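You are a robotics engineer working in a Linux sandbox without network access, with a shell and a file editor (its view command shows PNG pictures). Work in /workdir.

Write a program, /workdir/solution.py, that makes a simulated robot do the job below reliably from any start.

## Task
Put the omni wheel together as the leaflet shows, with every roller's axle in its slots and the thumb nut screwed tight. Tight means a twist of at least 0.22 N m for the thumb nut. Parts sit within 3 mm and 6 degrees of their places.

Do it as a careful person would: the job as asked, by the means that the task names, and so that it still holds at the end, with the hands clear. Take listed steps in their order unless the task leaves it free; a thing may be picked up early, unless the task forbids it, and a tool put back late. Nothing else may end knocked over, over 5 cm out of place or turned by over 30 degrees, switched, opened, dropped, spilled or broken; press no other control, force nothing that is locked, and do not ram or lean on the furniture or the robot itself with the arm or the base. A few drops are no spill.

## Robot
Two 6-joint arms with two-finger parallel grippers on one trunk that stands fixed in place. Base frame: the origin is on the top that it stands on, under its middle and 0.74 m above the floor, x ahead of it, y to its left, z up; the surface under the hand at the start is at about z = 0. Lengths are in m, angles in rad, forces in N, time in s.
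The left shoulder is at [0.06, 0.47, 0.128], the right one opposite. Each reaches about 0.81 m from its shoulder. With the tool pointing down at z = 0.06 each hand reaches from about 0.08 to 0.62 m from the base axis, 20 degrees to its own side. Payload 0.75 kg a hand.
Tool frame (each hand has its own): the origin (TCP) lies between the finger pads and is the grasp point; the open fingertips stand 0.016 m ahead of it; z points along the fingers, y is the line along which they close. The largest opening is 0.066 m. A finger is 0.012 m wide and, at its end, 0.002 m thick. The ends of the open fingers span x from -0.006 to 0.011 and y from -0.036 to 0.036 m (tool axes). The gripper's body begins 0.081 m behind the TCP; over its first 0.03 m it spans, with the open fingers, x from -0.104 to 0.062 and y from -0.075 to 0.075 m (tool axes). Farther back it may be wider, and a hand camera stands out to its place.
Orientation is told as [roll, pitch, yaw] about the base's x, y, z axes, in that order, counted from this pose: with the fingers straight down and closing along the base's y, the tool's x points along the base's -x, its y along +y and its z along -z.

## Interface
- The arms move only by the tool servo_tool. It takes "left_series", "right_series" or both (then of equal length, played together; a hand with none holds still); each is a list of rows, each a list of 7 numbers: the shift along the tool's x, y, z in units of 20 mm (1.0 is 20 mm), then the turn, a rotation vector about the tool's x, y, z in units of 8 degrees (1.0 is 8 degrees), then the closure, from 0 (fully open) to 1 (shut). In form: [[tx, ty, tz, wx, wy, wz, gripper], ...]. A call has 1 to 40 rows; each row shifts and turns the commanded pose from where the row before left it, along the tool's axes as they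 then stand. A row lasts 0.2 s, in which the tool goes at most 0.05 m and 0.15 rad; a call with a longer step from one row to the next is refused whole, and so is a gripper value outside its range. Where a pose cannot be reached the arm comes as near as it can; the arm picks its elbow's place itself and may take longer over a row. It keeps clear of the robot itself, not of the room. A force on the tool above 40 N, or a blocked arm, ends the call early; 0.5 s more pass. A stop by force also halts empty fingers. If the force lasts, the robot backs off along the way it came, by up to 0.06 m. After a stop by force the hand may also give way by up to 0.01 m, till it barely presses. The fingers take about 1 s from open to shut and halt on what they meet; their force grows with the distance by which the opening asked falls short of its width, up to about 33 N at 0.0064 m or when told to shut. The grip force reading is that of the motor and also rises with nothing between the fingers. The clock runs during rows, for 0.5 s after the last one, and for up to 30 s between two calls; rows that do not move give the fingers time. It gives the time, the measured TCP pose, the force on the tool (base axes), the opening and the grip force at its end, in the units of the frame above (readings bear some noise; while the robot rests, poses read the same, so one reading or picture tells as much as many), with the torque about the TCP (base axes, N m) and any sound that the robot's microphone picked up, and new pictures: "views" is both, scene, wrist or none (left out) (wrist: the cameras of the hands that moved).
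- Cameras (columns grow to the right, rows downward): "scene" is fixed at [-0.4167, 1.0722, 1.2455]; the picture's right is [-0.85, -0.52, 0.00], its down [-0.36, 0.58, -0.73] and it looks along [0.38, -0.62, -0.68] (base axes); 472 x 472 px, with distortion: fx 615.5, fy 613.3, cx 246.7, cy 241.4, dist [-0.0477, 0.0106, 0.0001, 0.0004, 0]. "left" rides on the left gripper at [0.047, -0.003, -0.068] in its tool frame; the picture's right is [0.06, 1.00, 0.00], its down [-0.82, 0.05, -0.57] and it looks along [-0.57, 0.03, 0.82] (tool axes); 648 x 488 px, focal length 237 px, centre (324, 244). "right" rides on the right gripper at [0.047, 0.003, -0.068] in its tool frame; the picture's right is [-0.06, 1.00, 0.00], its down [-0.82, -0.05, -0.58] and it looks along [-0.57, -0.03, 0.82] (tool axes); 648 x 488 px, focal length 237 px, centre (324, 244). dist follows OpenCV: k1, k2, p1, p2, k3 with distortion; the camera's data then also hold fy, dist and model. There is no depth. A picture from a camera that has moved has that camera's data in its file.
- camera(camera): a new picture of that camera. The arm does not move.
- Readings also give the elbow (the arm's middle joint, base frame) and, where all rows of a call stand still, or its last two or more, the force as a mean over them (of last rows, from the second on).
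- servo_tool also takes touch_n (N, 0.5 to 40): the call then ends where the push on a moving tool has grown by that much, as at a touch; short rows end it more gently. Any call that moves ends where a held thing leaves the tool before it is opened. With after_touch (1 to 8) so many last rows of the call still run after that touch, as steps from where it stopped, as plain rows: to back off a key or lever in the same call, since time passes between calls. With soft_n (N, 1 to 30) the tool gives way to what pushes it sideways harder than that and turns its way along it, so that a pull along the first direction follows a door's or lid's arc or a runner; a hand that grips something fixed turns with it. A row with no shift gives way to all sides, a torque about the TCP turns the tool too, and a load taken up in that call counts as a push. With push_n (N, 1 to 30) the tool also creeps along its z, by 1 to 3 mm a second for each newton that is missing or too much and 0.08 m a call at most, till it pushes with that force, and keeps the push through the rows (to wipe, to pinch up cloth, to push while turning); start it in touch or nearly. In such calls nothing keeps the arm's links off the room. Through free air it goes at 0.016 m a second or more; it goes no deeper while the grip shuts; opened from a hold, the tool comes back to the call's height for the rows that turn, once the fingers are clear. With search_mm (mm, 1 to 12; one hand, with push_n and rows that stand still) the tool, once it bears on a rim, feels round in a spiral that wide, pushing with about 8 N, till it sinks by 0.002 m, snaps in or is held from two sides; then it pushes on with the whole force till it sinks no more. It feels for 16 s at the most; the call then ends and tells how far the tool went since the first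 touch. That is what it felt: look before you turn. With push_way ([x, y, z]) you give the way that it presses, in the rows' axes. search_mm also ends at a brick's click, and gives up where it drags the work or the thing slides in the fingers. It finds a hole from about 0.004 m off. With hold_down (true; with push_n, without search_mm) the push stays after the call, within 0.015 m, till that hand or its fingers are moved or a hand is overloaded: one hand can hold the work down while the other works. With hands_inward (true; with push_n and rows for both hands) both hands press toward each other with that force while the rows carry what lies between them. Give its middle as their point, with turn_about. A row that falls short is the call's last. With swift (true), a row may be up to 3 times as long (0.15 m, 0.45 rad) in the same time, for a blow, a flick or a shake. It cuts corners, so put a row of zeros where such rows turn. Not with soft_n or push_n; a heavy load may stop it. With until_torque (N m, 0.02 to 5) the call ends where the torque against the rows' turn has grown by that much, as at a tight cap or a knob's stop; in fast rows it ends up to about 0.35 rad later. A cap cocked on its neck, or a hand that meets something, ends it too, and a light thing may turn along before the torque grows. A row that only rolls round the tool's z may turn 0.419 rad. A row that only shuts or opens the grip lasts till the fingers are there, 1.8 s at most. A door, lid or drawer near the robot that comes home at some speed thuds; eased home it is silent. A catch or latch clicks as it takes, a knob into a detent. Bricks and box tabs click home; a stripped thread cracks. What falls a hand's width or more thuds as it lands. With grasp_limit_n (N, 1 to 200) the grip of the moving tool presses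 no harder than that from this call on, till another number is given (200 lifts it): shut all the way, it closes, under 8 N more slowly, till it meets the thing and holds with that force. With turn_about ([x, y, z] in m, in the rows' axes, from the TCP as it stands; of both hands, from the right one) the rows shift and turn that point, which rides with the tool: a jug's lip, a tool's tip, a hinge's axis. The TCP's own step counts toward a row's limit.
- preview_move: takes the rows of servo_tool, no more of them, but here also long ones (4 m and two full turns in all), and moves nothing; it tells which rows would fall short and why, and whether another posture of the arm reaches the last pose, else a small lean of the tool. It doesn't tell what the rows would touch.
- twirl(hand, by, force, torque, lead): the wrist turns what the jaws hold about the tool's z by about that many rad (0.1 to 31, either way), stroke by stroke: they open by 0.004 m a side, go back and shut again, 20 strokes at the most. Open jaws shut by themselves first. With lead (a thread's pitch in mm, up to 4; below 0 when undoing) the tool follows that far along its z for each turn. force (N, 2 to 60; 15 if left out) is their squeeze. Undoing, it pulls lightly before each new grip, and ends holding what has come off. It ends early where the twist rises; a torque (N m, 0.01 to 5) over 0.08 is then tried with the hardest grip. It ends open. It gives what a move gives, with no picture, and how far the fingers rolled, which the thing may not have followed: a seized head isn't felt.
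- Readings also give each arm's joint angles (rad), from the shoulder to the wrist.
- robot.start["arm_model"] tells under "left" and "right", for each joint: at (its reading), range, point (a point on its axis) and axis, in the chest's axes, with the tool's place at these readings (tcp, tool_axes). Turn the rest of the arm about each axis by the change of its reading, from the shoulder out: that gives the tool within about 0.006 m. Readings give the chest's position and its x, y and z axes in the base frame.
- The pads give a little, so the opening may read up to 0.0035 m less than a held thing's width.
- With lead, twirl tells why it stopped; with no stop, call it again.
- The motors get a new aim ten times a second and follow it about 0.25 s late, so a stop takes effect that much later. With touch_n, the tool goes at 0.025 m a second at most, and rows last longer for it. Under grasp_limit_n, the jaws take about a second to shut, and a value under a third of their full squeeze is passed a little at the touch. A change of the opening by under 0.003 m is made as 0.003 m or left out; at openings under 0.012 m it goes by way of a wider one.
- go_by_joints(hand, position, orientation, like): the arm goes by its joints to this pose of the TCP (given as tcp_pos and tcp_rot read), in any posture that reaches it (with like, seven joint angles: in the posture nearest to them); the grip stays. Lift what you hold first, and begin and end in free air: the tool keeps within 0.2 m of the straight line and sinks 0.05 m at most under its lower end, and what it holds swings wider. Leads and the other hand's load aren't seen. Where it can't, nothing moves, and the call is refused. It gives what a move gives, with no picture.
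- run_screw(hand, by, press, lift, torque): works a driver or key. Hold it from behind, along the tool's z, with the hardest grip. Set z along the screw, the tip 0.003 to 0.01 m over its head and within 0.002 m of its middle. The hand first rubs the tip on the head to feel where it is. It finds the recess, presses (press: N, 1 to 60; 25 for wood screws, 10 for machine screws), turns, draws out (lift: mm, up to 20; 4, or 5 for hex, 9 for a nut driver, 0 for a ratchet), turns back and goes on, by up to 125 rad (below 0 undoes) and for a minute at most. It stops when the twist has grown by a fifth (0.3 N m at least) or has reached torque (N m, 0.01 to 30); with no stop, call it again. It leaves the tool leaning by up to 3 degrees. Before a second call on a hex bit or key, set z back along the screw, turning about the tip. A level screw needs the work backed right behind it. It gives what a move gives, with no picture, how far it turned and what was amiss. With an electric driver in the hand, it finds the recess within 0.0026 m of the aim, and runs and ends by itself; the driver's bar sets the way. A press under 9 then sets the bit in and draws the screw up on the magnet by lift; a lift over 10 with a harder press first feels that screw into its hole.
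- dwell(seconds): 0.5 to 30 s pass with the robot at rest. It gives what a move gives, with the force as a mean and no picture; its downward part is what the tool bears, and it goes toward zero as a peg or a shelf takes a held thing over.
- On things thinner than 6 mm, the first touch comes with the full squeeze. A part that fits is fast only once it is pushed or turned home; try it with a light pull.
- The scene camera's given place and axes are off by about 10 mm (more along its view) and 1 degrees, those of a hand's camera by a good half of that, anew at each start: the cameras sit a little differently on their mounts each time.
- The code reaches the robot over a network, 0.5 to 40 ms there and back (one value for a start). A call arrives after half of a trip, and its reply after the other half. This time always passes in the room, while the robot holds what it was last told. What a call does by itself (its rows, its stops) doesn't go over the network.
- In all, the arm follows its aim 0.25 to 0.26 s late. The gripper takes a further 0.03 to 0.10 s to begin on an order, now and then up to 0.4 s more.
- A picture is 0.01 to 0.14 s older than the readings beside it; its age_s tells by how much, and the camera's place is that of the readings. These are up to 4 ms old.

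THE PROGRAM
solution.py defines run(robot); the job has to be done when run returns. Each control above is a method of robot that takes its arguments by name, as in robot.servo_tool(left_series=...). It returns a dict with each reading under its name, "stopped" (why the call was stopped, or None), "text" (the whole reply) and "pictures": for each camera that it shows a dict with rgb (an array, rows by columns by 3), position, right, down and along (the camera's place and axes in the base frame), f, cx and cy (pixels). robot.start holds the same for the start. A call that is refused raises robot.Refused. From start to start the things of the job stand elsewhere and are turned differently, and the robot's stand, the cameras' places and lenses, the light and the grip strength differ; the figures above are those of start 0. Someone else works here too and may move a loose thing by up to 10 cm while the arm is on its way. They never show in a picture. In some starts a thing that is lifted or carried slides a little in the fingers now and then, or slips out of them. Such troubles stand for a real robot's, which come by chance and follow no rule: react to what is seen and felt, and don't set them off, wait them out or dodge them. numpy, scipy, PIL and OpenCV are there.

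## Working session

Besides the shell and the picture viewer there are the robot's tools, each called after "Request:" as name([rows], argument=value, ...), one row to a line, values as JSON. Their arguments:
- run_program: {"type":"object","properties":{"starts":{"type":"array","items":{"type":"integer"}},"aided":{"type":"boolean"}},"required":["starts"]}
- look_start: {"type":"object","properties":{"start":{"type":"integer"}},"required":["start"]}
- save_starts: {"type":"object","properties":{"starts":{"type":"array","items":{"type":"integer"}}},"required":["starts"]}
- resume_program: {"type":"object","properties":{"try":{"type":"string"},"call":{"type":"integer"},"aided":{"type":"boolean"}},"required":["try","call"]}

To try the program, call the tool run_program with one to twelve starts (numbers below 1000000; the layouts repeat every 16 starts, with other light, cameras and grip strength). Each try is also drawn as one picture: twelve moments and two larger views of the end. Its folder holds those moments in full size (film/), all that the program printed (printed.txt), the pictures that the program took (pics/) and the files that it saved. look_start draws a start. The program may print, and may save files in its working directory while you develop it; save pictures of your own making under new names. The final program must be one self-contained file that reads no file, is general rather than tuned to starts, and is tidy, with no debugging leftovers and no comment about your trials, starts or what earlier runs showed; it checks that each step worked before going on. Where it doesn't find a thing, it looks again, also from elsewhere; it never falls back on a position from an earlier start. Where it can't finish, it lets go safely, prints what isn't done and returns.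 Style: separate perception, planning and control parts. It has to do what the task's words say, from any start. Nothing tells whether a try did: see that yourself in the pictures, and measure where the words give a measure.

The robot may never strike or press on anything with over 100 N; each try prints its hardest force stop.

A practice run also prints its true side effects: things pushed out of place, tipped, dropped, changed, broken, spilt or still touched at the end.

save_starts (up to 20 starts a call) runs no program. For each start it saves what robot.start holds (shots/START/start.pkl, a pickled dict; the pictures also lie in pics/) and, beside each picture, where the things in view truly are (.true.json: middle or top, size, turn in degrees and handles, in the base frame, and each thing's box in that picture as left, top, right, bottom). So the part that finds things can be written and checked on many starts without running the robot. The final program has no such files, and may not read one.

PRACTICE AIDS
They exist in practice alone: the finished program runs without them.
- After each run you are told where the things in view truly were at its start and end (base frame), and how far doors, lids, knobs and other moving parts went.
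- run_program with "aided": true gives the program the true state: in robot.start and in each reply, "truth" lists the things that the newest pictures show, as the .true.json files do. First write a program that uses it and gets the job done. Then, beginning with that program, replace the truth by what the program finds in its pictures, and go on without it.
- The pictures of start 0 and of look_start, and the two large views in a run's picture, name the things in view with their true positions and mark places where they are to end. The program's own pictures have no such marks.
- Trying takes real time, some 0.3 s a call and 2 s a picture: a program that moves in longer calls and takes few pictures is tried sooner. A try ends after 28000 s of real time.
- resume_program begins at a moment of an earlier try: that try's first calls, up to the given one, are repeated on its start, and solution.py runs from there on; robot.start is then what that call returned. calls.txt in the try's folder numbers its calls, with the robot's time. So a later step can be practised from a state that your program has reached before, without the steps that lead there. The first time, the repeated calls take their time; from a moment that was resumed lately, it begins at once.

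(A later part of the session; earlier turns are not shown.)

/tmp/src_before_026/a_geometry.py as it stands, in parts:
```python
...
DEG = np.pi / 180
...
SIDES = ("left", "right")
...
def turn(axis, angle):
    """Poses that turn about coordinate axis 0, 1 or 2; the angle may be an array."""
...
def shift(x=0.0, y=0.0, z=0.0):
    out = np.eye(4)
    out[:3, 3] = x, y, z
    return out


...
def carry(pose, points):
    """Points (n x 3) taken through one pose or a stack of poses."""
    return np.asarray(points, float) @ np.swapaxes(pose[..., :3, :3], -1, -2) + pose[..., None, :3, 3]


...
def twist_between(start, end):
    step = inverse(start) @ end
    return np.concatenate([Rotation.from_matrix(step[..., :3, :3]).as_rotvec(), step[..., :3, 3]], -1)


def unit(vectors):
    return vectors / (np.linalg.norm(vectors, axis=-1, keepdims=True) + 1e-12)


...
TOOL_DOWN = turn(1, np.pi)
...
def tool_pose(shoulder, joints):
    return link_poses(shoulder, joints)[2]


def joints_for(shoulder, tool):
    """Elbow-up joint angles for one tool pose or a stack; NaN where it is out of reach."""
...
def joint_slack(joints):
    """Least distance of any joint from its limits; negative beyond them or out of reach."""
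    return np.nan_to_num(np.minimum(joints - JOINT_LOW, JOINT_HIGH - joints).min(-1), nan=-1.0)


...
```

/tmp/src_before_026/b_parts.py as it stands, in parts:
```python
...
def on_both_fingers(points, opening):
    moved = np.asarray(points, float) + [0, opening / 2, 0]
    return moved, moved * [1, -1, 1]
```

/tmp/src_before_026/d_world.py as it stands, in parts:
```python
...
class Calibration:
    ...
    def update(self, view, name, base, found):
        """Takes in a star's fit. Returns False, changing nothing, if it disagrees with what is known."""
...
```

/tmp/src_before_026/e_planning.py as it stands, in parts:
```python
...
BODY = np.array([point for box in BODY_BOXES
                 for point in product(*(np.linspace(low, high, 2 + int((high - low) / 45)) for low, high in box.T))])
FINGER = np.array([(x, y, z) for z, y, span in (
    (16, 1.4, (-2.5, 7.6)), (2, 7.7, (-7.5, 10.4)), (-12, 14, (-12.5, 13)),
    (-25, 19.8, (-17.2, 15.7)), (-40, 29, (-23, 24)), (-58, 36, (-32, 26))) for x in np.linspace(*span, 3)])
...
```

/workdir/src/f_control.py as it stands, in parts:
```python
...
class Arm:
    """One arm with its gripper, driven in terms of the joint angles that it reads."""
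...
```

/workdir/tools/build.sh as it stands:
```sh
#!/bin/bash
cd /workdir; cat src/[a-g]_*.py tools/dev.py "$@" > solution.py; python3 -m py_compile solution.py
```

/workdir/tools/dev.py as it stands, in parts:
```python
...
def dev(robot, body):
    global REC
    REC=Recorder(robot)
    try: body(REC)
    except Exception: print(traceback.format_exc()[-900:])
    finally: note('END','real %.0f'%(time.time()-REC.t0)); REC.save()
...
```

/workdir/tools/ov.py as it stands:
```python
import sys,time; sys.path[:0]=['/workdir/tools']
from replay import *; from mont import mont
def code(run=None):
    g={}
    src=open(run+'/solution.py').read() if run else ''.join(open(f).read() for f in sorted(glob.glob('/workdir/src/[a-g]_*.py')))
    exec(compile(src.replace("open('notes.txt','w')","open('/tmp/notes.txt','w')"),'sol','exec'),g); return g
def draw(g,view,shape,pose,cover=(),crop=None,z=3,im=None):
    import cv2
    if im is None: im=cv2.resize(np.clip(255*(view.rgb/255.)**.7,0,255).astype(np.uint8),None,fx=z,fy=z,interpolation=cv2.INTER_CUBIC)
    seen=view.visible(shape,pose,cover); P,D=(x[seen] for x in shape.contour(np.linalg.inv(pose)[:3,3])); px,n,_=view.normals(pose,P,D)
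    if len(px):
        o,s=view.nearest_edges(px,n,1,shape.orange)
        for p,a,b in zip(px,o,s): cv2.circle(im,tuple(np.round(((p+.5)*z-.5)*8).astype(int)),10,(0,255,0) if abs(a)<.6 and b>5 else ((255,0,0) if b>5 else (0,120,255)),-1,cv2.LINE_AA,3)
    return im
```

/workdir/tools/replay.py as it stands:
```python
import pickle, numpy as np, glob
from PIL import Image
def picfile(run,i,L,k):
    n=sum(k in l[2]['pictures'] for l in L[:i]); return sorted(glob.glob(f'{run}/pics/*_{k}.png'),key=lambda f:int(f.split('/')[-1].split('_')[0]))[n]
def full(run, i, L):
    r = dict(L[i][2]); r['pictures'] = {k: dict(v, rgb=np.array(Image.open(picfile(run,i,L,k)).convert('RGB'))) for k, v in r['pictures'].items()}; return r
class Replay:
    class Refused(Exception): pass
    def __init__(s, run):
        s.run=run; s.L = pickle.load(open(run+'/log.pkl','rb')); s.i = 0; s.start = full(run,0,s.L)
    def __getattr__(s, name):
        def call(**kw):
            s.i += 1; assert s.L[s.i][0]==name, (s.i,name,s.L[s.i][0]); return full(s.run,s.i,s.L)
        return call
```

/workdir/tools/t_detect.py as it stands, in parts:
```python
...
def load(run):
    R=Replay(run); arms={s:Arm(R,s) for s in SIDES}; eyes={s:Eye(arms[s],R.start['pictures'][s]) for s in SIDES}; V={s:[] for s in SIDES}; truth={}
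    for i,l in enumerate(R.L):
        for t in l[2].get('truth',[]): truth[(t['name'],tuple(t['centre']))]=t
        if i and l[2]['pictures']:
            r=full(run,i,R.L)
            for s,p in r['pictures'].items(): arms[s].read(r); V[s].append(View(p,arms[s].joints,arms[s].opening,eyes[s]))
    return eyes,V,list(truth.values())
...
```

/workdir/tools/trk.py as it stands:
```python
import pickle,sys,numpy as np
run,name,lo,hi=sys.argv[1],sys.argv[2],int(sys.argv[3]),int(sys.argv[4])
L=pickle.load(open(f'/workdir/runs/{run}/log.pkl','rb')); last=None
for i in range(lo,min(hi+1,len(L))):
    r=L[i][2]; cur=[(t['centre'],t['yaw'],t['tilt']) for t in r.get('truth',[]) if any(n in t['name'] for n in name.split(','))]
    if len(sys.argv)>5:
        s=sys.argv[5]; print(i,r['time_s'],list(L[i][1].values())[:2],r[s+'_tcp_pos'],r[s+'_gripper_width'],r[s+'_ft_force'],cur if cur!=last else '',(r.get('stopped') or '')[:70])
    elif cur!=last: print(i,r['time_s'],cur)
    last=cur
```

```bash
cd /workdir; cat > tools/o2.py <<'EOF'
import pickle,sys,numpy as np
run,lo,hi,s=sys.argv[1],int(sys.argv[2]),int(sys.argv[3]),sys.argv[4]
L=pickle.load(open(f'/workdir/runs/{run}/log.pkl','rb'))
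for i in range(lo,hi+1):
    r=L[i][2]
    if s+'_series' in L[i][1] or L[i][1].get('hand')==s: print(i,r['time_s'],L[i][1].get(s+'_series','J'),r[s+'_tcp_pos'],np.delete(r[s+'_joint angles'],2).tolist(),r[s+'_ft_force'],(r.get('stopped') or '')[:20])
EOF
python3 tools/o2.py 026_start8 339 356 left; python3 tools/o2.py 026_start8 372 377 left;  python3 tools/o2.py 026_start8 400 410 left; python3 tools/o2.py 026_start8 606 616 right; python3 tools/o2.py 026_start8 654 668 right; grep -E "^(22[1-8]|24[5-9]|25[0-4]|33[9]|34[0-9]|35[0-4]|39[5-9]|40[0-8]) " runs/026_start8/notes.txt | grep -v "^245.*\(star\|roller\|nut\)" | cut -c1-120
```

```text
341 705.4 25 [0.1945, 0.0721, 0.0603] [1.396, 0.391, 1.644, -0.34, 1.244, 1.44] [0.5, 7.2, 0.3] 
342 706.1 1 [0.1937, 0.0722, 0.0602] [1.396, 0.391, 1.644, -0.337, 1.246, 1.433] [-3.2, 13.9, -1.7] 
343 709.6 14 [0.1943, 0.0741, 0.0233] [1.438, 0.443, 1.724, -0.463, 1.131, 1.595] [-1.3, 0.9, 6.3] 
344 710.5 2 [0.1942, 0.0741, 0.0232] [1.438, 0.443, 1.726, -0.463, 1.129, 1.595] [-1.4, -13.0, 12.7] 
345 711.4 2 [0.1942, 0.0742, 0.0233] [1.438, 0.442, 1.726, -0.463, 1.127, 1.595] [-2.5, -12.2, 12.5] 
346 712.3 2 [0.1942, 0.0744, 0.0233] [1.438, 0.442, 1.726, -0.463, 1.127, 1.595] [-1.8, -11.0, 13.1] 
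347 713.3 2 [0.1942, 0.0744, 0.0233] [1.438, 0.442, 1.726, -0.463, 1.127, 1.595] [-4.0, -1.3, 11.8] 
348 714.2 2 [0.1942, 0.0744, 0.0233] [1.438, 0.442, 1.728, -0.463, 1.127, 1.595] [-2.7, -8.0, 15.4] 
349 715.5 2 [0.1946, 0.0746, 0.0215] [1.436, 0.443, 1.73, -0.464, 1.121, 1.599] [-1.4, -8.8, 12.1] 
350 718.4 12 [0.1946, 0.0755, 0.0584] [1.435, 0.382, 1.688, -0.438, 1.222, 1.545] [-1.2, 4.6, -5.3] 
351 724.2 26 [0.3874, -0.0153, 0.116] [0.915, 1.004, 0.321, 0.188, 1.772, -0.349] [-9.5, 12.6, -2.3] 
352 725.0 1 [0.3873, -0.0153, 0.0983] [0.915, 1.016, 0.356, 0.187, 1.747, -0.351] [16.5, -21.9, 1.2] 
353 727.5 8 [0.3889, -0.0172, 0.0784] [0.915, 0.955, 0.543, 0.183, 1.6, -0.391] [-16.8, 23.2, -3.4] stopped in row 8 (le
354 728.3 J [0.3885, -0.016, 0.0708] [0.915, 0.956, 0.564, 0.182, 1.59, -0.391] [7.2, -9.3, -1.7] 
355 731.0 11 [0.3939, -0.012, 0.1044] [0.902, 1.004, 0.36, 0.188, 1.742, -0.37] [-16.3, 21.5, -3.7] 
356 737.6 30 [0.3224, 0.1431, 0.2374] [0.675, 0.164, 1.403, 0.475, 1.567, 1.527] [-2.6, -0.3, -4.6] 
373 783.1 27 [0.3904, -0.0155, 0.0757] [0.913, 0.941, 0.579, 0.18, 1.576, -0.4] [10.8, -15.0, 4.8] 
374 783.9 1 [0.3902, -0.0156, 0.0739] [0.913, 0.941, 0.585, 0.182, 1.571, -0.4] [12.1, -15.8, 3.9] 
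375 787.0 11 [0.3898, -0.0147, 0.0624] [0.916, 0.948, 0.609, 0.168, 1.552, -0.387] [-11.9, 15.4, -3.0] stopped in row 11 (l
376 787.8 J [0.3899, -0.0148, 0.0665] [0.916, 0.942, 0.604, 0.168, 1.555, -0.386] [4.9, -3.7, 2.5] 
377 790.7 11 [0.3956, -0.0118, 0.0937] [0.904, 0.988, 0.426, 0.171, 1.691, -0.365] [11.9, -15.5, 4.7] 
400 850.1 12 [0.1758, -0.012, 0.0501] [1.457, 0.525, 1.449, -0.346, 1.117, 1.564] [1.1, -2.0, -4.1] 
401 850.9 1 [0.1758, -0.0118, 0.0503] [1.457, 0.525, 1.449, -0.346, 1.119, 1.56] [-0.2, -1.8, -2.9] 
402 853.3 8 [0.1778, -0.011, 0.0539] [1.44, 0.518, 1.442, -0.307, 1.126, 1.504] [-0.3, -2.5, -4.1] 
403 854.0 1 [0.1778, -0.011, 0.054] [1.44, 0.517, 1.442, -0.307, 1.126, 1.504] [1.1, -6.8, -1.0] 
404 857.3 13 [0.1815, -0.0065, 0.0231] [1.48, 0.548, 1.536, -0.476, 1.021, 1.66] [-0.4, -5.5, 2.9] 
405 858.6 2 [0.1816, -0.0064, 0.0229] [1.48, 0.548, 1.536, -0.476, 1.019, 1.66] [0.5, -0.4, 2.7] 
406 861.6 12 [0.182, -0.0046, 0.0605] [1.48, 0.492, 1.492, -0.45, 1.117, 1.602] [0.0, 4.9, -6.3] 
407 867.3 26 [0.3886, -0.0154, 0.1222] [0.916, 0.984, 0.339, 0.182, 1.759, -0.349] [-14.4, 19.4, -5.0] 
408 868.4 1 [0.3874, -0.015, 0.1044] [0.916, 1.011, 0.346, 0.183, 1.758, -0.349] [15.9, -20.6, -1.1] 
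409 871.2 9 [0.3833, -0.0088, 0.1092] [0.916, 0.956, 0.436, 0.182, 1.737, -0.351] [-1.9, 2.8, -7.9] 
410 877.8 30 [0.3232, 0.1421, 0.238] [0.675, 0.169, 1.396, 0.476, 1.567, 1.525] [9.0, -8.0, 3.9] 
606 1346.2 21 [0.19, -0.06, 0.126] [1.262, 0.295, 1.517, 0.007, 1.356, 2.538] [-3.1, -14.3, -5.7] 
607 1347.0 1 [0.19, -0.06, 0.1262] [1.262, 0.295, 1.517, 0.007, 1.358, 2.538] [-1.9, -7.1, -3.9] 
608 1350.6 14 [0.3439, -0.021, 0.1305] [1.007, 0.679, 0.871, 0.002, 1.607, 2.278] [0.3, 1.2, -3.2] 
609 1351.3 1 [0.3443, -0.0206, 0.1339] [1.007, 0.679, 0.86, 0.002, 1.616, 2.278] [-10.3, -16.4, -8.0] 
610 1354.5 13 [0.345, -0.0223, 0.1201] [1.004, 0.677, 0.909, 0.0, 1.573, 2.274] [0.7, -0.8, -3.1] 
611 1355.4 2 [0.3447, -0.0228, 0.1202] [1.004, 0.677, 0.909, 0.0, 1.576, 2.274] [-1.1, -2.2, -1.6] 
612 1356.3 2 [0.3442, -0.0219, 0.1242] [1.005, 0.677, 0.895, 0.0, 1.588, 2.276] [-9.4, -16.6, -7.7] 
613 1357.2 2 [0.344, -0.0223, 0.1237] [1.005, 0.677, 0.897, 0.0, 1.588, 2.276] [4.9, 7.6, 2.4] 
614 1361.2 17 [0.344, -0.0219, 0.095] [1.005, 0.691, 0.969, 0.0, 1.51, 2.276] [-1.9, -3.2, 0.2] 
615 1364.5 14 [0.344, -0.0204, 0.087] [1.005, 0.688, 1.004, 0.003, 1.464, 2.272] [6.9, 11.4, 10.8] 
616 1368.8 19 [0.346, -0.0187, 0.1291] [1.005, 0.688, 0.862, 0.002, 1.602, 2.272] [-2.0, -3.0, -4.5] 
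654 1470.8 1 [0.3474, -0.0137, 0.1356] [1.014, 0.942, 0.368, -0.014, 1.974, -0.243] [-13.1, -20.4, -6.1] 
655 1474.5 14 [0.3469, -0.0152, 0.1198] [1.012, 0.904, 0.496, -0.01, 1.895, -0.237] [-6.7, -10.0, -7.0] 
656 1475.5 2 [0.3461, -0.0165, 0.1213] [1.012, 0.906, 0.49, -0.01, 1.906, -0.237] [-14.0, -21.8, -7.9] 
657 1476.4 2 [0.3456, -0.0171, 0.1268] [1.012, 0.908, 0.468, -0.01, 1.927, -0.237] [-15.4, -25.7, -7.6] 
658 1477.3 2 [0.3445, -0.0161, 0.1346] [1.016, 0.909, 0.436, -0.012, 1.946, -0.239] [-4.0, -8.0, -1.5] 
659 1478.3 2 [0.3454, -0.0174, 0.1263] [1.012, 0.942, 0.405, -0.012, 1.972, -0.241] [2.7, 4.7, 4.2] 
660 1479.2 2 [0.3463, -0.0155, 0.138] [1.012, 0.976, 0.295, -0.014, 2.028, -0.243] [-9.2, -13.9, -3.4] 
661 1484.4 23 [0.347, -0.0151, 0.0927] [1.012, 0.897, 0.602, -0.012, 1.808, -0.241] [-5.5, -8.5, -8.6] 
662 1485.3 2 [0.3462, -0.0158, 0.0945] [1.012, 0.897, 0.597, -0.012, 1.819, -0.241] [-9.1, -13.4, -3.5] 
663 1486.2 2 [0.3461, -0.0156, 0.0991] [1.012, 0.899, 0.579, -0.012, 1.833, -0.241] [-6.7, -13.0, -3.6] 
664 1487.1 2 [0.3459, -0.016, 0.1029] [1.012, 0.901, 0.565, -0.012, 1.848, -0.241] [-13.0, -21.4, -5.5] 
665 1488.0 2 [0.3458, -0.0162, 0.1088] [1.012, 0.902, 0.541, -0.01, 1.868, -0.241] [-17.9, -28.4, -6.8] 
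666 1489.0 2 [0.3452, -0.0169, 0.1136] [1.012, 0.902, 0.522, -0.01, 1.887, -0.241] [-15.8, -26.0, -7.2] 
667 1493.7 21 [0.3469, -0.0142, 0.0887] [1.012, 0.859, 0.686, -0.01, 1.735, -0.243] [13.6, 22.0, 12.2] 
668 1498.0 19 [0.3482, -0.0132, 0.1245] [1.012, 0.925, 0.44, -0.012, 1.922, -0.244] [-1.3, -0.7, -0.7] 
221 442s star blue 0.93/266
221 442s roller  0.99/71
221 442s seated [-0.  -0.3 -0.1]deg [-0.4 -0.1 -0.9]
221 442s next roller left 0.74 True
223 448s roller  0.92/76
224 451s pick roller [ 0.2 -0.  -0.1]deg [-0.5  0.7  0.9]
228 460s star blue 0.90/253
228 460s moved blue
228 460s rejected blue
228 460s SETBACK the wheel is not where it was
245 501s survey [] {0, 2}
247 513s load roller 0.79/41
252 522s roller  0.90/77
254 528s star blue 0.92/219
254 528s roller  0.04/3
254 528s seated None
254 528s SETBACK a roller is not in its pocket
339 694s star blue 0.89/221
339 694s roller  0.94/66
339 694s seated [ 0.  -0.3  0.2]deg [-0.2  0.1 -0.5]
339 694s next roller left 0.75 True
342 706s roller  0.92/79
348 714s pick roller [ 0.   0.2 -0. ]deg [ 0.6 -0.9 -1.5]
352 725s star blue 0.88/179
354 728s SETBACK the left arm was stopped: stopped in row 8 (left hand): the force on the tool passed its limit at 40 N 
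396 842s load roller 0.84/41
401 851s roller  0.91/77
401 851s next roller left 0.76 True
403 854s roller  0.87/76
404 857s pick roller [-0.1  0.   0. ]deg [0.3 0.6 0.6]
408 868s star blue 0.91/189
408 868s moved blue
408 868s rejected blue
408 868s SETBACK the wheel is not where it was
```

```bash
cd /workdir; cat > tools/o2.py <<'EOF'
import pickle,sys,glob,re,numpy as np
rows=[];F=[];P=[]
for run in sorted(glob.glob('/workdir/runs/02[56]_*')):
    L=pickle.load(open(run+'/log.pkl','rb'))
    for l in L[1:]:
        for s in('left','right'):
            if s+'_series' in l[1] and 'push_n' not in l[1]: F.append((l[2][s+'_joint angles'][3],np.linalg.norm(l[2][s+'_ft_force']),bool(l[2].get('stopped'))))
    last=None
    for line in open(run+'/notes.txt'):
        w=line.split()
        if len(w)>2 and w[2] in('A0','A','B0','B','D0','plate0'):
            i=int(w[0]); s='left' if 'left_series' in L[i][1] else 'right'; q=L[i][2][s+'_joint angles'][3]
            v=np.array(re.findall(r'\[([^\]]*)\]',line)[-1].split(),float)
            if w[2]=='A0': last=[q,i,*v]
            if w[2]=='A': last+=[i-last[1],*v]
            if w[2]=='B': last+=[*v]
            if w[2]=='D0': rows.append(last+[*v])
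            if w[2]=='plate0': P.append((q,np.hypot(*v[:2])))
R=np.array(rows);F=np.array(F);P=np.array(P)
for lo,hi in zip((0,.5,.6,.7,.8,.9,1,1.2,1.4),(.5,.6,.7,.8,.9,1,1.2,1.4,3)):
    m=(R[:,0]>=lo)&(R[:,0]<hi); f=(F[:,0]>=lo)&(F[:,0]<hi); p=(P[:,0]>=lo)&(P[:,0]<hi)
    rms=lambda x:np.sqrt((x**2).mean(0)).round(1)
    print(lo,hi,m.sum(),'A0',rms(R[m,2:5]-[0,0,13]),'calls',R[m,5].mean().round(1),'A',rms(R[m,6:9]-[0,0,13]),'B',rms(R[m,9:12]-[-2,0,13]),'F',f.sum(),np.percentile(F[f,1],[50,95,100]).round(),'stops',F[f,2].sum(),'plate',p.sum(),rms(P[p,1]))
EOF
python3 tools/o2.py 2>&1 | grep -v Warn; cat tools/t_plan.py; ls shots; ls shots/0
```

```text
  rms=lambda x:np.sqrt((x**2).mean(0)).round(1)
  ret = um.true_divide(
  print(lo,hi,m.sum(),'A0',rms(R[m,2:5]-[0,0,13]),'calls',R[m,5].mean().round(1),'A',rms(R[m,6:9]-[0,0,13]),'B',rms(R[m,9:12]-[-2,0,13]),'F',f.sum(),np.percentile(F[f,1],[50,95,100]).round(),'stops',F[f,2].sum(),'plate',p.sum(),rms(P[p,1]))
  ret = ret.dtype.type(ret / rcount)
0 0.5 0 A0 [nan nan nan] calls nan A [nan nan nan] B [nan nan nan] F 44 [19. 30. 35.] stops 0.0 plate 1 2.0
0.5 0.6 0 A0 [nan nan nan] calls nan A [nan nan nan] B [nan nan nan] F 34 [19. 33. 35.] stops 3.0 plate 0 nan
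0.6 0.7 2 A0 [0.4 1.  3.9] calls 7.5 A [0.3 0.4 2. ] B [1.8 1.1 4.4] F 103 [17. 33. 40.] stops 6.0 plate 1 1.9
0.7 0.8 0 A0 [nan nan nan] calls nan A [nan nan nan] B [nan nan nan] F 103 [12. 29. 37.] stops 1.0 plate 5 0.9
0.8 0.9 3 A0 [0.6 0.8 3.4] calls 4.7 A [0.5 0.3 0.6] B [0.8 0.6 1.1] F 198 [12. 28. 35.] stops 0.0 plate 15 1.3
0.9 1 7 A0 [1.3 1.1 2.6] calls 4.3 A [0.5 1.  2. ] B [0.7 1.  2.1] F 405 [11. 26. 31.] stops 0.0 plate 19 1.5
1 1.2 14 A0 [1.  0.9 3.1] calls 4.7 A [0.4 0.3 0.4] B [0.5 0.5 2. ] F 997 [ 9. 22. 29.] stops 0.0 plate 27 1.4
1.2 1.4 36 A0 [1.  0.8 2.6] calls 5.0 A [0.5 0.5 0.8] B [0.5 0.6 1. ] F 1022 [ 8. 18. 24.] stops 0.0 plate 18 0.8
1.4 3 86 A0 [1.  0.9 2.1] calls 4.0 A [0.4 0.4 0.5] B [0.4 0.5 0.7] F 6307 [ 7. 15. 22.] stops 1.0 plate 10 1.0
import sys,time,pickle,json,glob
for f in 'a_geometry b_parts c_perception d_world e_planning f_control'.split(): exec(compile(open(f'/workdir/src/{f}.py').read(),f,'exec'))
np.set_printoptions(precision=2,suppress=True,linewidth=200)
def note(*a): pass
class R: pass
def setup(k):
    r=R(); r.start=pickle.load(open(f'/workdir/shots/{k}/start.pkl','rb')); arms={s:Arm(r,s) for s in SIDES}; eyes={s:Eye(arms[s],r.start['pictures'][s]) for s in SIDES}
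    T={}
    for f in glob.glob(f'/workdir/shots/{k}/pics/*.true.json'):
        j=json.load(open(f)); j=j if isinstance(j,list) else j.get('things',j)
        for t in j: T[t['name'],tuple(t['centre'])]=t
    w=World(list(eyes.values())); w.leaflet={4:shift(490,-23),9:shift(510,84),10:shift(518,-107),14:shift(503,-6),2:shift(530,60)}.get(k,shift(515,0))
    for (n,c),t in T.items():
        p=shift(c[0]*1000,c[1]*1000)@turn(2,t['yaw']*DEG)
        if n=='roller':
            if all(apart(p,r)>20 for r in w.rollers): w.rollers.append(shift(z=21)@p@turn(2,np.pi/2))
        elif n=='roller holder':
            for i in range(-2,3):
                if all(apart(p@shift(0,58.1*i,21),r)>20 for r in w.rollers): w.rollers.append(p@shift(0,58.1*i,21))
        elif n=='thumb nut': w.nut=p
        elif 'leaf' in n: w.leaflet=p@turn(2,np.pi/2)@shift(-96.5)
        else:
            m={'wheel hub':'hub','blue hub plate':'blue','black hub plate':'black'}[n]; w.calibration.restart(m,p@turn(2,STEP/2*(m=='blue'))); w.placed.add(m)
    w.holder_seats=[s[:2,3] for s in w.rollers]
    return w,eyes,arms
if __name__=='__main__':
  for k in range(16):
    w,eyes,arms=setup(k); t=time.time(); out=''; PL=lambda:Planner(w,eyes)
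    def rt(way):
        name=way.name; up=shift(z=HEADROOM[name]); a=way.source@way.grip; b=way.target@way.grip
        if way.cost>=HOPELESS: return ' XX'
        r=PL().route(way.side,eyes[way.side].joints(up@a),up@b,30,Load(name,inverse(way.grip)))
        return f' {way.side[0]}{way.cost:.1f}'+('' if r is not None else '!')
    def restand(gain):
        o=PL().outlook(); way=PL().better_stand(gain)
        if way is None: return f' (stay {o:.0f})'
        new=way.target@inverse(way.source)@w.pose(w.top); old=w.wheel[:2,3]; w.placed.discard(w.top); r=rt(way); w.calibration.restart(w.top,new); w.placed.add(w.top)
        return f' (move {old.round()}>{new[:2,3].round()}{r} {o:.0f}>{PL().outlook():.0f})'
    def fit(name):
        way=PL().fitting(name); o=''
        if way.cost>=HOPELESS:
            way=PL().relay(name,w.pose(name),w.wheel@ON_HUB[name])
            if way is None: return ' NORELAY'
            if name=='nut': w.nut=None
            w.placed.discard(name); o=' relay'+rt(way)
            if name=='nut': w.nut=way.target
            else: w.calibration.restart(name,way.target); w.placed.add(name)
            way=PL().fitting(name)
        w.placed.discard(name)
        if name=='nut': w.nut=None
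        return ' ['+o+rt(way)+']'
    out+=restand(4)
    for plate in ('blue','black'):
        for i in range(5):
            if not w.rollers: break
            for again in range(2):
                n,p,way=min((x for x in PL().roller_shares() if x[0]==w.top),key=lambda x:x[2].cost)
                if way.cost<HOPELESS or again: break
                out+=restand(1)
            w.rollers=[r for r in w.rollers if apart(r,way.source)>5]; out+=rt(way); w.filled[w.top].add(p)
        out+=fit(plate); w.add_plate(plate)
    print(k,out+fit('nut'),'%.0fs'%(time.time()-t),flush=True)
0
1
10
11
12
13
14
15
2
3
4
5
6
7
8
9
pics
start.pkl
```

```bash
cd /workdir; for s in 15 11 5 13; do echo == $s; grep -B7 -A1 "SETBACK" runs/026_start$s/notes.txt | grep -v "no way" | cut -c1-130 | head -32; done; python3 tools/trk.py 026_start8 roller 221 256 | cut -c1-420 | head
```

```text
== 15
150 299s D0 [-0.5  0.  -0.3]
150 299s D [-0.5  0.  -0.3]
154 304s star hub 0.90/188
154 304s roller  0.99/71
154 304s seated [-0.1 -1.5 -0.6]deg [-0.4 -0.1 -0.2]
154 304s next blue left 0.66 True
157 316s star blue 0.05/31
157 316s SETBACK the blue is not where it was
176 362s star hub 0.85/300
--
223 465s D [-1.5  0.2 -0.1]
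227 471s star blue 0.81/278
227 471s roller  0.96/70
227 471s seated [-0.2  1.6  1.3]deg [-0.2 -0.   0.6]
227 471s next roller left 0.47 True
229 478s roller  0.95/84
235 486s pick roller [0.7 1.  0.5]deg [ 1.6 -1.1  2.3]
235 486s SETBACK the fingers do not get down to the roller
254 532s star blue 0.75/404
--
254 532s nut  0.23/25
254 532s nut  0.31/33
254 532s nut  0.19/21
254 532s survey [] {0, 1}
256 543s star blue 0.85/295
256 543s roller  0.08/7
256 543s seated None
256 543s SETBACK a roller is not in its pocket
275 585s star blue 0.89/470
== 11
251 514s roller  0.99/70
251 514s seated [-0.1  0.9 -0.1]deg [ 0.1  0.6 -1. ]
251 514s next roller right 0.56 True
253 519s roller  0.84/74
256 524s pick roller [-0.2  0.2 -0.2]deg [-0.3 -0.4  0.9]
260 534s star blue 0.82/273
262 538s load roller 0.54/26
262 538s SETBACK the roller is not properly in the hand
280 579s star blue 0.82/382
== 5
347 655s plate down [0.1 0.1 0.4]deg [-0.2  0.2  0.2]
348 656s load black 0.81/234
348 656s plate end [-0.1  0.   0.4]deg [-0.2  0.1  0. ]
352 662s star black 0.89/238
352 662s mounted [-0.  -0.1  0.4]deg [-0.1  0.  -0. ]
352 662s next nut left 1.32 True
356 680s nut  0.06/6
356 680s SETBACK the nut is not where it was
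375 726s star black 0.90/256
== 13
200 416s D [-1.1 -0.3 -0.3]
204 422s star blue 0.90/294
204 422s roller  0.96/68
204 422s seated [-0.  -0.9  0.8]deg [-0.4  0.2 -0.4]
204 422s next roller left 0.87 True
206 426s roller  0.87/73
207 430s pick roller [ 0.2 -0.1 -0.2]deg [ 0.7  0.7 -0.4]
227 478s star blue 0.78/396
--
227 478s nut  0.37/40
227 478s survey [] {0, 2}
229 490s load roller 0.86/38
234 499s roller  0.95/80
236 507s star blue 0.87/300
236 507s roller  0.00/0
236 507s seated None
236 507s SETBACK a roller is not in its pocket
255 549s star blue 0.85/416
--
308 648s D [-1.   0.  -0.3]
312 654s star blue 0.85/192
312 654s roller  0.99/71
312 654s seated [-0.1 -0.3  0.1]deg [-0.3  0.4 -0.4]
312 654s next roller left 0.90 True
315 666s roller  0.98/80
319 672s pick roller [-0.2  0.4  0.1]deg [ 0.1 -0.1  0.6]
339 717s star blue 0.81/328
--
339 717s nut  0.31/34
339 717s nut  0.25/27
339 717s nut  0.31/33
339 717s nut  0.89/79
221 442.4 [([0.314, 0.028, 0.015], -58.0, 90), ([0.282, 0.225, 0.021], -29.0, 90), ([0.346, 0.035, 0.045], -94.0, 90), ([0.375, 0.023, 0.015], -130.0, 90), ([0.294, 0.004, 0.045], 157.0, 90), ([0.291, -0.029, 0.015], 14.0, 90), ([0.261, -0.179, 0.021], 10.0, 90), ([0.318, -0.168, 0.021], 10.0, 90), ([0.338, -0.069, 0.015], 86.0, 90), ([0.389, -0.037, 0.015], 158.0, 90), ([0.318, -0.168, 0.011], -80.0, 0), ([0.333, 0.
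222 447.0 [([0.314, 0.028, 0.015], -58.0, 90), ([0.282, 0.225, 0.021], -29.0, 90), ([0.346, 0.035, 0.045], -94.0, 90), ([0.375, 0.023, 0.015], -130.0, 90), ([0.294, 0.004, 0.045], 157.0, 90), ([0.291, -0.029, 0.015], 14.0, 90), ([0.261, -0.179, 0.021], 10.0, 90), ([0.318, -0.168, 0.021], 10.0, 90), ([0.338, -0.069, 0.015], 86.0, 90), ([0.389, -0.037, 0.015], 158.0, 90), ([0.333, 0.197, 0.011], -119.0, 0)]
226 455.3 [([0.314, 0.028, 0.015], -58.0, 90), ([0.28, 0.227, 0.057], -28.0, 90), ([0.346, 0.035, 0.045], -94.0, 90), ([0.375, 0.023, 0.015], -130.0, 90), ([0.294, 0.004, 0.045], 157.0, 90), ([0.291, -0.029, 0.015], 14.0, 90), ([0.261, -0.179, 0.021], 10.0, 90), ([0.318, -0.168, 0.021], 10.0, 90), ([0.338, -0.069, 0.015], 86.0, 90), ([0.389, -0.037, 0.015], 158.0, 90), ([0.332, 0.197, 0.011], -119.0, 0)]
227 459.7 [([0.314, 0.028, 0.015], -58.0, 90), ([0.391, -0.001, 0.113], 48.0, 98), ([0.346, 0.035, 0.045], -94.0, 90), ([0.375, 0.023, 0.015], -130.0, 90), ([0.294, 0.004, 0.045], 157.0, 90), ([0.291, -0.029, 0.015], 14.0, 90), ([0.261, -0.179, 0.021], 10.0, 90), ([0.318, -0.168, 0.021], 10.0, 90), ([0.338, -0.069, 0.015], 86.0, 90), ([0.389, -0.037, 0.015], 158.0, 90), ([0.318, -0.168, 0.011], -80.0, 0)]
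228 460.4 [([0.314, 0.028, 0.015], -58.0, 90), ([0.391, -0.002, 0.116], 47.0, 97), ([0.346, 0.035, 0.045], -94.0, 90), ([0.375, 0.023, 0.015], -130.0, 90), ([0.294, 0.004, 0.045], 157.0, 90), ([0.291, -0.029, 0.015], 14.0, 90), ([0.261, -0.179, 0.021], 10.0, 90), ([0.318, -0.168, 0.021], 10.0, 90), ([0.338, -0.069, 0.015], 86.0, 90), ([0.389, -0.037, 0.015], 158.0, 90), ([0.318, -0.168, 0.011], -80.0, 0)]
229 467.4 [([0.314, 0.028, 0.015], -58.0, 90), ([0.321, 0.143, 0.237], -162.0, 134), ([0.346, 0.035, 0.045], -94.0, 90), ([0.375, 0.023, 0.015], -130.0, 90), ([0.294, 0.004, 0.045], 157.0, 90), ([0.291, -0.029, 0.015], 14.0, 90), ([0.261, -0.179, 0.021], 10.0, 90), ([0.318, -0.168, 0.021], 10.0, 90), ([0.338, -0.069, 0.015], 86.0, 90), ([0.389, -0.037, 0.015], 158.0, 90), ([0.332, 0.197, 0.011], -119.0, 0)]
231 471.6 [([0.314, 0.028, 0.015], -58.0, 90), ([0.26, 0.221, 0.238], 163.0, 134), ([0.346, 0.035, 0.045], -94.0, 90), ([0.375, 0.023, 0.015], -130.0, 90), ([0.294, 0.004, 0.045], 157.0, 90), ([0.291, -0.029, 0.015], 14.0, 90), ([0.261, -0.179, 0.021], 10.0, 90), ([0.318, -0.168, 0.021], 10.0, 90), ([0.338, -0.069, 0.015], 86.0, 90), ([0.389, -0.037, 0.015], 158.0, 90), ([0.332, 0.197, 0.011], -119.0, 0), ([0.318, -0
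232 472.3 [([0.314, 0.028, 0.015], -58.0, 90), ([0.26, 0.222, 0.238], 163.0, 134), ([0.346, 0.035, 0.045], -94.0, 90), ([0.375, 0.023, 0.015], -130.0, 90), ([0.294, 0.004, 0.045], 157.0, 90), ([0.291, -0.029, 0.015], 14.0, 90), ([0.261, -0.179, 0.021], 10.0, 90), ([0.318, -0.168, 0.021], 10.0, 90), ([0.338, -0.069, 0.015], 86.0, 90), ([0.389, -0.037, 0.015], 158.0, 90), ([0.332, 0.197, 0.011], -119.0, 0), ([0.318, -0
233 476.5 [([0.314, 0.028, 0.015], -58.0, 90), ([0.262, 0.236, 0.253], 102.0, 124), ([0.346, 0.035, 0.045], -94.0, 90), ([0.375, 0.023, 0.015], -130.0, 90), ([0.294, 0.004, 0.045], 157.0, 90), ([0.291, -0.029, 0.015], 14.0, 90), ([0.261, -0.179, 0.021], 10.0, 90), ([0.318, -0.168, 0.021], 10.0, 90), ([0.338, -0.069, 0.015], 86.0, 90), ([0.389, -0.037, 0.015], 158.0, 90), ([0.332, 0.197, 0.011], -119.0, 0), ([0.318, -
235 481.0 [([0.314, 0.028, 0.015], -58.0, 90), ([0.285, 0.438, 0.272], 128.0, 110), ([0.346, 0.035, 0.045], -94.0, 90), ([0.375, 0.023, 0.015], -130.0, 90), ([0.294, 0.004, 0.045], 157.0, 90), ([0.291, -0.029, 0.015], 14.0, 90), ([0.261, -0.179, 0.021], 10.0, 90), ([0.318, -0.168, 0.021], 10.0, 90), ([0.338, -0.069, 0.015], 86.0, 90), ([0.389, -0.037, 0.015], 158.0, 90), ([0.332, 0.197, 0.011], -119.0, 0), ([0.318, -
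```

```bash
cd /workdir; cat > tools/p_x.py <<'EOF'
def body(robot):
    rng=np.random.default_rng(0); out=[]
    arms={s:Arm(robot,s) for s in SIDES}
    def ask(side,T,tag):
        arm=arms[side]; now=tool_pose(arm.shoulder,arm.joints)
        q=joints_for(arm.shoulder,T)
        if joint_slack(q)<0.0: return
        high=shift(z=260-T[2,3])@T
        if tag=='own': high=shift(*(unit((T[:3,3]-arm.shoulder)*[1,1,0])*120))@high
        else: high=shift(120,0,-60)@high
        qh=joints_for(arm.shoulder,high)
        if joint_slack(qh)<0: return
        P=np.array([now,tool_pose(arm.shoulder,(arm.joints+qh)/2),high,T]); st=twist_between(P[:-1],P[1:])
        rows=np.c_[st[:,3:]/20,st[:,:3]/(8*DEG),np.zeros(3)].tolist()
        try: r=robot._r.preview_move(**{side+'_series':rows}); txt=r['text']
        except robot.Refused as e: txt='REF '+str(e)
        out.append((tag,side,T,q,txt))
    while len(out)<420:
        side=SIDES[len(out)%2]; sh=arms[side].shoulder; sg=1 if side=='left' else -1
        r=rng.uniform(105,230); a=-sg*rng.uniform(0,80)*DEG
        ask(side,shift(sh[0]+r*np.cos(a),sh[1]+r*np.sin(a),rng.choice([15,30,48,80]))@turn(2,rng.uniform(-3.14,3.14))@turn(1,rng.choice([0,0,-10,10,-20,20])*DEG)@TOOL_DOWN,'own')
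    while len(out)<640:
        side=SIDES[len(out)%2]; sg=1 if side=='left' else -1
        r=rng.uniform(70,190); a=sg*rng.uniform(-10,100)*DEG
        ask(side,shift(r*np.cos(a),r*np.sin(a),rng.choice([15,30,80]))@turn(2,rng.uniform(-3.14,3.14))@turn(1,rng.choice([0,0,-14,14])*DEG)@TOOL_DOWN,'mast')
    pickle.dump(out,open('probe.pkl','wb'))
    for o in out[:3]: print(o[-1][:400])
def run(robot): dev(robot,body)
EOF
tools/build.sh tools/p_x.py
```

```text
(no output)
```

Request:
run_program(starts=[3], aided=true)

```text
start 3: the program ran to its end; ended at 4 s after 640 calls; force stops 0; side effects: none; picture: runs/027_start3/film.png
truly, at the start (base frame, m): wheel hub middle [0.271, 0.03, 0.042], turned 69.0 degrees; blue hub plate middle [0.337, 0.447, 0.021], turned 51.0 degrees; black hub plate middle [0.141, -0.314, 0.012], turned -110.0 degrees; roller middle [0.149, 0.243, 0.021], turned 0.0 degrees; roller middle [0.207, 0.243, 0.021], turned 0.0 degrees; roller middle [0.265, 0.243, 0.021], turned 0.0 degrees; roller middle [0.324, 0.242, 0.021], turned 180.0 degrees; roller middle [0.382, 0.242, 0.021], turned 180.0 degrees; roller middle [0.123, -0.156, 0.021], turned 10.0 degrees; roller middle [0.18, -0.146, 0.021], turned 10.0 degrees; roller middle [0.237, -0.136, 0.021], turned 10.0 degrees; roller middle [0.295, -0.125, 0.021], turned -170.0 degrees; roller middle [0.352, -0.115, 0.021], turned -170.0 degrees; thumb nut middle [0.294, -0.347, 0.007], turned -62.0 degrees; roller holder middle [0.238, -0.135, 0.011], turned -80.0 degrees; wheel leaflet middle [0.564, -0.045, 0.133], turned -90.0 degrees
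truly, at the end (base frame, m): wheel hub middle [0.271, 0.03, 0.042], turned 69.0 degrees; blue hub plate middle [0.337, 0.447, 0.021], turned 51.0 degrees; black hub plate middle [0.141, -0.314, 0.012], turned -110.0 degrees; roller middle [0.149, 0.243, 0.021], turned 0.0 degrees; roller middle [0.207, 0.243, 0.021], turned 0.0 degrees; roller middle [0.265, 0.243, 0.021], turned 0.0 degrees; roller middle [0.324, 0.242, 0.021], turned 180.0 degrees; roller middle [0.382, 0.242, 0.021], turned 180.0 degrees; roller middle [0.123, -0.156, 0.021], turned 10.0 degrees; roller middle [0.18, -0.146, 0.021], turned 10.0 degrees; roller middle [0.237, -0.136, 0.021], turned 10.0 degrees; roller middle [0.295, -0.125, 0.021], turned -170.0 degrees; roller middle [0.352, -0.115, 0.021], turned -170.0 degrees; thumb nut middle [0.294, -0.347, 0.007], turned -62.0 degrees; roller holder middle [0.238, -0.135, 0.011], turned -80.0 degrees; wheel leaflet middle [0.564, -0.045, 0.133], turned -90.0 degrees
every row is in reach
every row is in reach
every row is in reach
0 0s END real 141
```

```bash
cd /workdir/tools; cat > o.py <<'EOF'
from ov import *
import collections,re
g=code(); globals().update({k:v for k,v in g.items() if not k.startswith('__')})
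out=pickle.load(open('/workdir/runs/027_start3/probe.pkl','rb'))
print(collections.Counter((o[0],re.sub(r'[-\d.]+','#',o[4])[:130]) for o in out).most_common(12))
for tag in('own','mast'):
  rows=[]
  for t,side,T,q,txt in out:
    if t!=tag: continue
    c=np.array([60,470*(1 if side=='left' else -1)]) if tag=='own' else np.array([0,0])
    P=carry(T,BODY); F=carry(T,np.vstack(on_both_fingers(FINGER,66)))
    d=np.hypot(*(P[:,:2]-c).T); k=d.argmin()
    bad='every row' not in txt
    rows.append((d.min(),bad,np.hypot(*(T[:2,3]-c)),T[2,3],P[k,2],np.hypot(*(F[:,:2]-c).T).min(),*BODY[k],q[2],txt[:0]))
  rows.sort()
  R=np.array([r[:-1] for r in rows],float)
  for lo in range(0,170,10):
    m=(R[:,0]>=lo)&(R[:,0]<lo+10); print(tag,lo,m.sum(),R[m,1].sum())
  print(R[R[:,1]>0][-12:].round(1).tolist())
EOF
python3 o.py
```

```text
[(('own', 'every row is in reach'), 251), (('mast', 'every row is in reach'), 177), (('own', "left hand would fall short: row # (row #: the arm would meet the robot's body; short by # m and # rad; no clear posture reaches th"), 94), (('own', "right hand would fall short: row # (row #: the arm would meet the robot's body; short by # m and # rad; no clear posture reaches t"), 75), (('mast', "left hand would fall short: row # (row #: the arm would meet the robot's body; short by # m and # rad; no clear posture reaches th"), 21), (('mast', "right hand would fall short: row # (row #: the arm would meet the robot's body; short by # m and # rad; no clear posture reaches t"), 18), (('mast', 'left hand would fall short: row #, # (row #: the arm would meet the other arm; short by # m and # rad; another posture of the arm '), 3), (('mast', 'left hand would fall short: row # (row #: the arm would meet the other arm; short by # m and # rad; another posture of the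 arm rea'), 1)]
own 0 3 3.0
own 10 10 10.0
own 20 15 15.0
own 30 22 21.0
own 40 24 22.0
own 50 34 30.0
own 60 25 19.0
own 70 33 26.0
own 80 22 6.0
own 90 47 14.0
own 100 39 2.0
own 110 43 1.0
own 120 22 0.0
own 130 26 0.0
own 140 24 0.0
own 150 21 0.0
own 160 8 0.0
[[92.5, 1.0, 128.0, 80.0, 168.9, 104.8, 62.0, 12.0, -72.0, 2.5], [93.6, 1.0, 168.6, 15.0, 121.0, 99.5, 0.0, 75.0, -106.0, 2.7], [94.5, 1.0, 145.0, 30.0, 154.6, 88.0, -106.0, -26.0, -94.0, 2.6], [94.7, 1.0, 153.9, 30.0, 126.0, 111.3, 62.0, -12.0, -96.0, 2.7], [96.4, 1.0, 162.9, 30.0, 136.0, 98.5, 25.0, 75.0, -106.0, 2.7], [97.7, 1.0, 148.4, 15.0, 97.8, 94.2, 25.0, 75.0, -79.0, 2.6], [98.2, 1.0, 161.0, 30.0, 136.0, 99.6, 25.0, -75.0, -106.0, 2.7], [99.8, 1.0, 223.1, 15.0, 115.0, 148.0, -106.0, -26.0, -145.0, 2.7], [100.0, 1.0, 217.7, 15.0, 221.5, 140.9, -42.0, -42.0, -235.0, 2.7], [101.2, 1.0, 170.9, 30.0, 136.0, 99.2, -25.0, 75.0, -106.0, 2.7], [102.4, 1.0, 156.0, 30.0, 154.6, 100.1, -106.0, 26.0, -94.0, 2.6], [111.9, 1.0, 189.0, 15.0, 89.2, 118.0, 0.0, -75.0, -79.0, 2.6]]
mast 0 20 15.0
mast 10 22 14.0
mast 20 18 9.0
mast 30 16 1.0
mast 40 24 0.0
mast 50 22 0.0
mast 60 21 0.0
mast 70 17 0.0
mast 80 10 1.0
mast 90 21 2.0
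mast 100 15 1.0
mast 110 7 0.0
mast 120 4 0.0
mast 130 3 0.0
mast 140 0 0.0
mast 150 0 0.0
mast 160 0 0.0
[[22.4, 1.0, 86.7, 80.0, 186.0, 21.6, 25.0, 75.0, -106.0, 1.8], [24.2, 1.0, 75.4, 30.0, 102.0, 49.8, 62.0, 12.0, -72.0, 1.8], [24.5, 1.0, 81.8, 15.0, 250.0, 43.4, 42.0, 42.0, -235.0, 1.9], [24.6, 1.0, 82.7, 30.0, 112.7, 15.1, -25.0, -75.0, -79.0, 2.0], [28.1, 1.0, 102.9, 15.0, 94.0, 27.2, -25.0, -75.0, -79.0, 1.9], [28.3, 1.0, 71.7, 15.0, 128.0, 17.8, -42.0, 42.0, -106.0, 1.9], [28.5, 1.0, 104.9, 15.0, 94.0, 36.2, -25.0, 75.0, -79.0, 1.8], [32.3, 1.0, 96.3, 30.0, 136.0, 32.3, 25.0, -75.0, -106.0, 1.9], [80.7, 1.0, 156.4, 30.0, 136.0, 84.6, 25.0, -75.0, -106.0, 1.4], [94.9, 1.0, 169.4, 80.0, 162.7, 98.7, -25.0, -75.0, -79.0, 1.5], [97.6, 1.0, 175.4, 15.0, 121.0, 103.5, 25.0, -75.0, -106.0, 1.4], [107.3, 1.0, 150.6, 30.0, 114.9, 140.4, 62.0, 12.0, -72.0, 1.5]]
```

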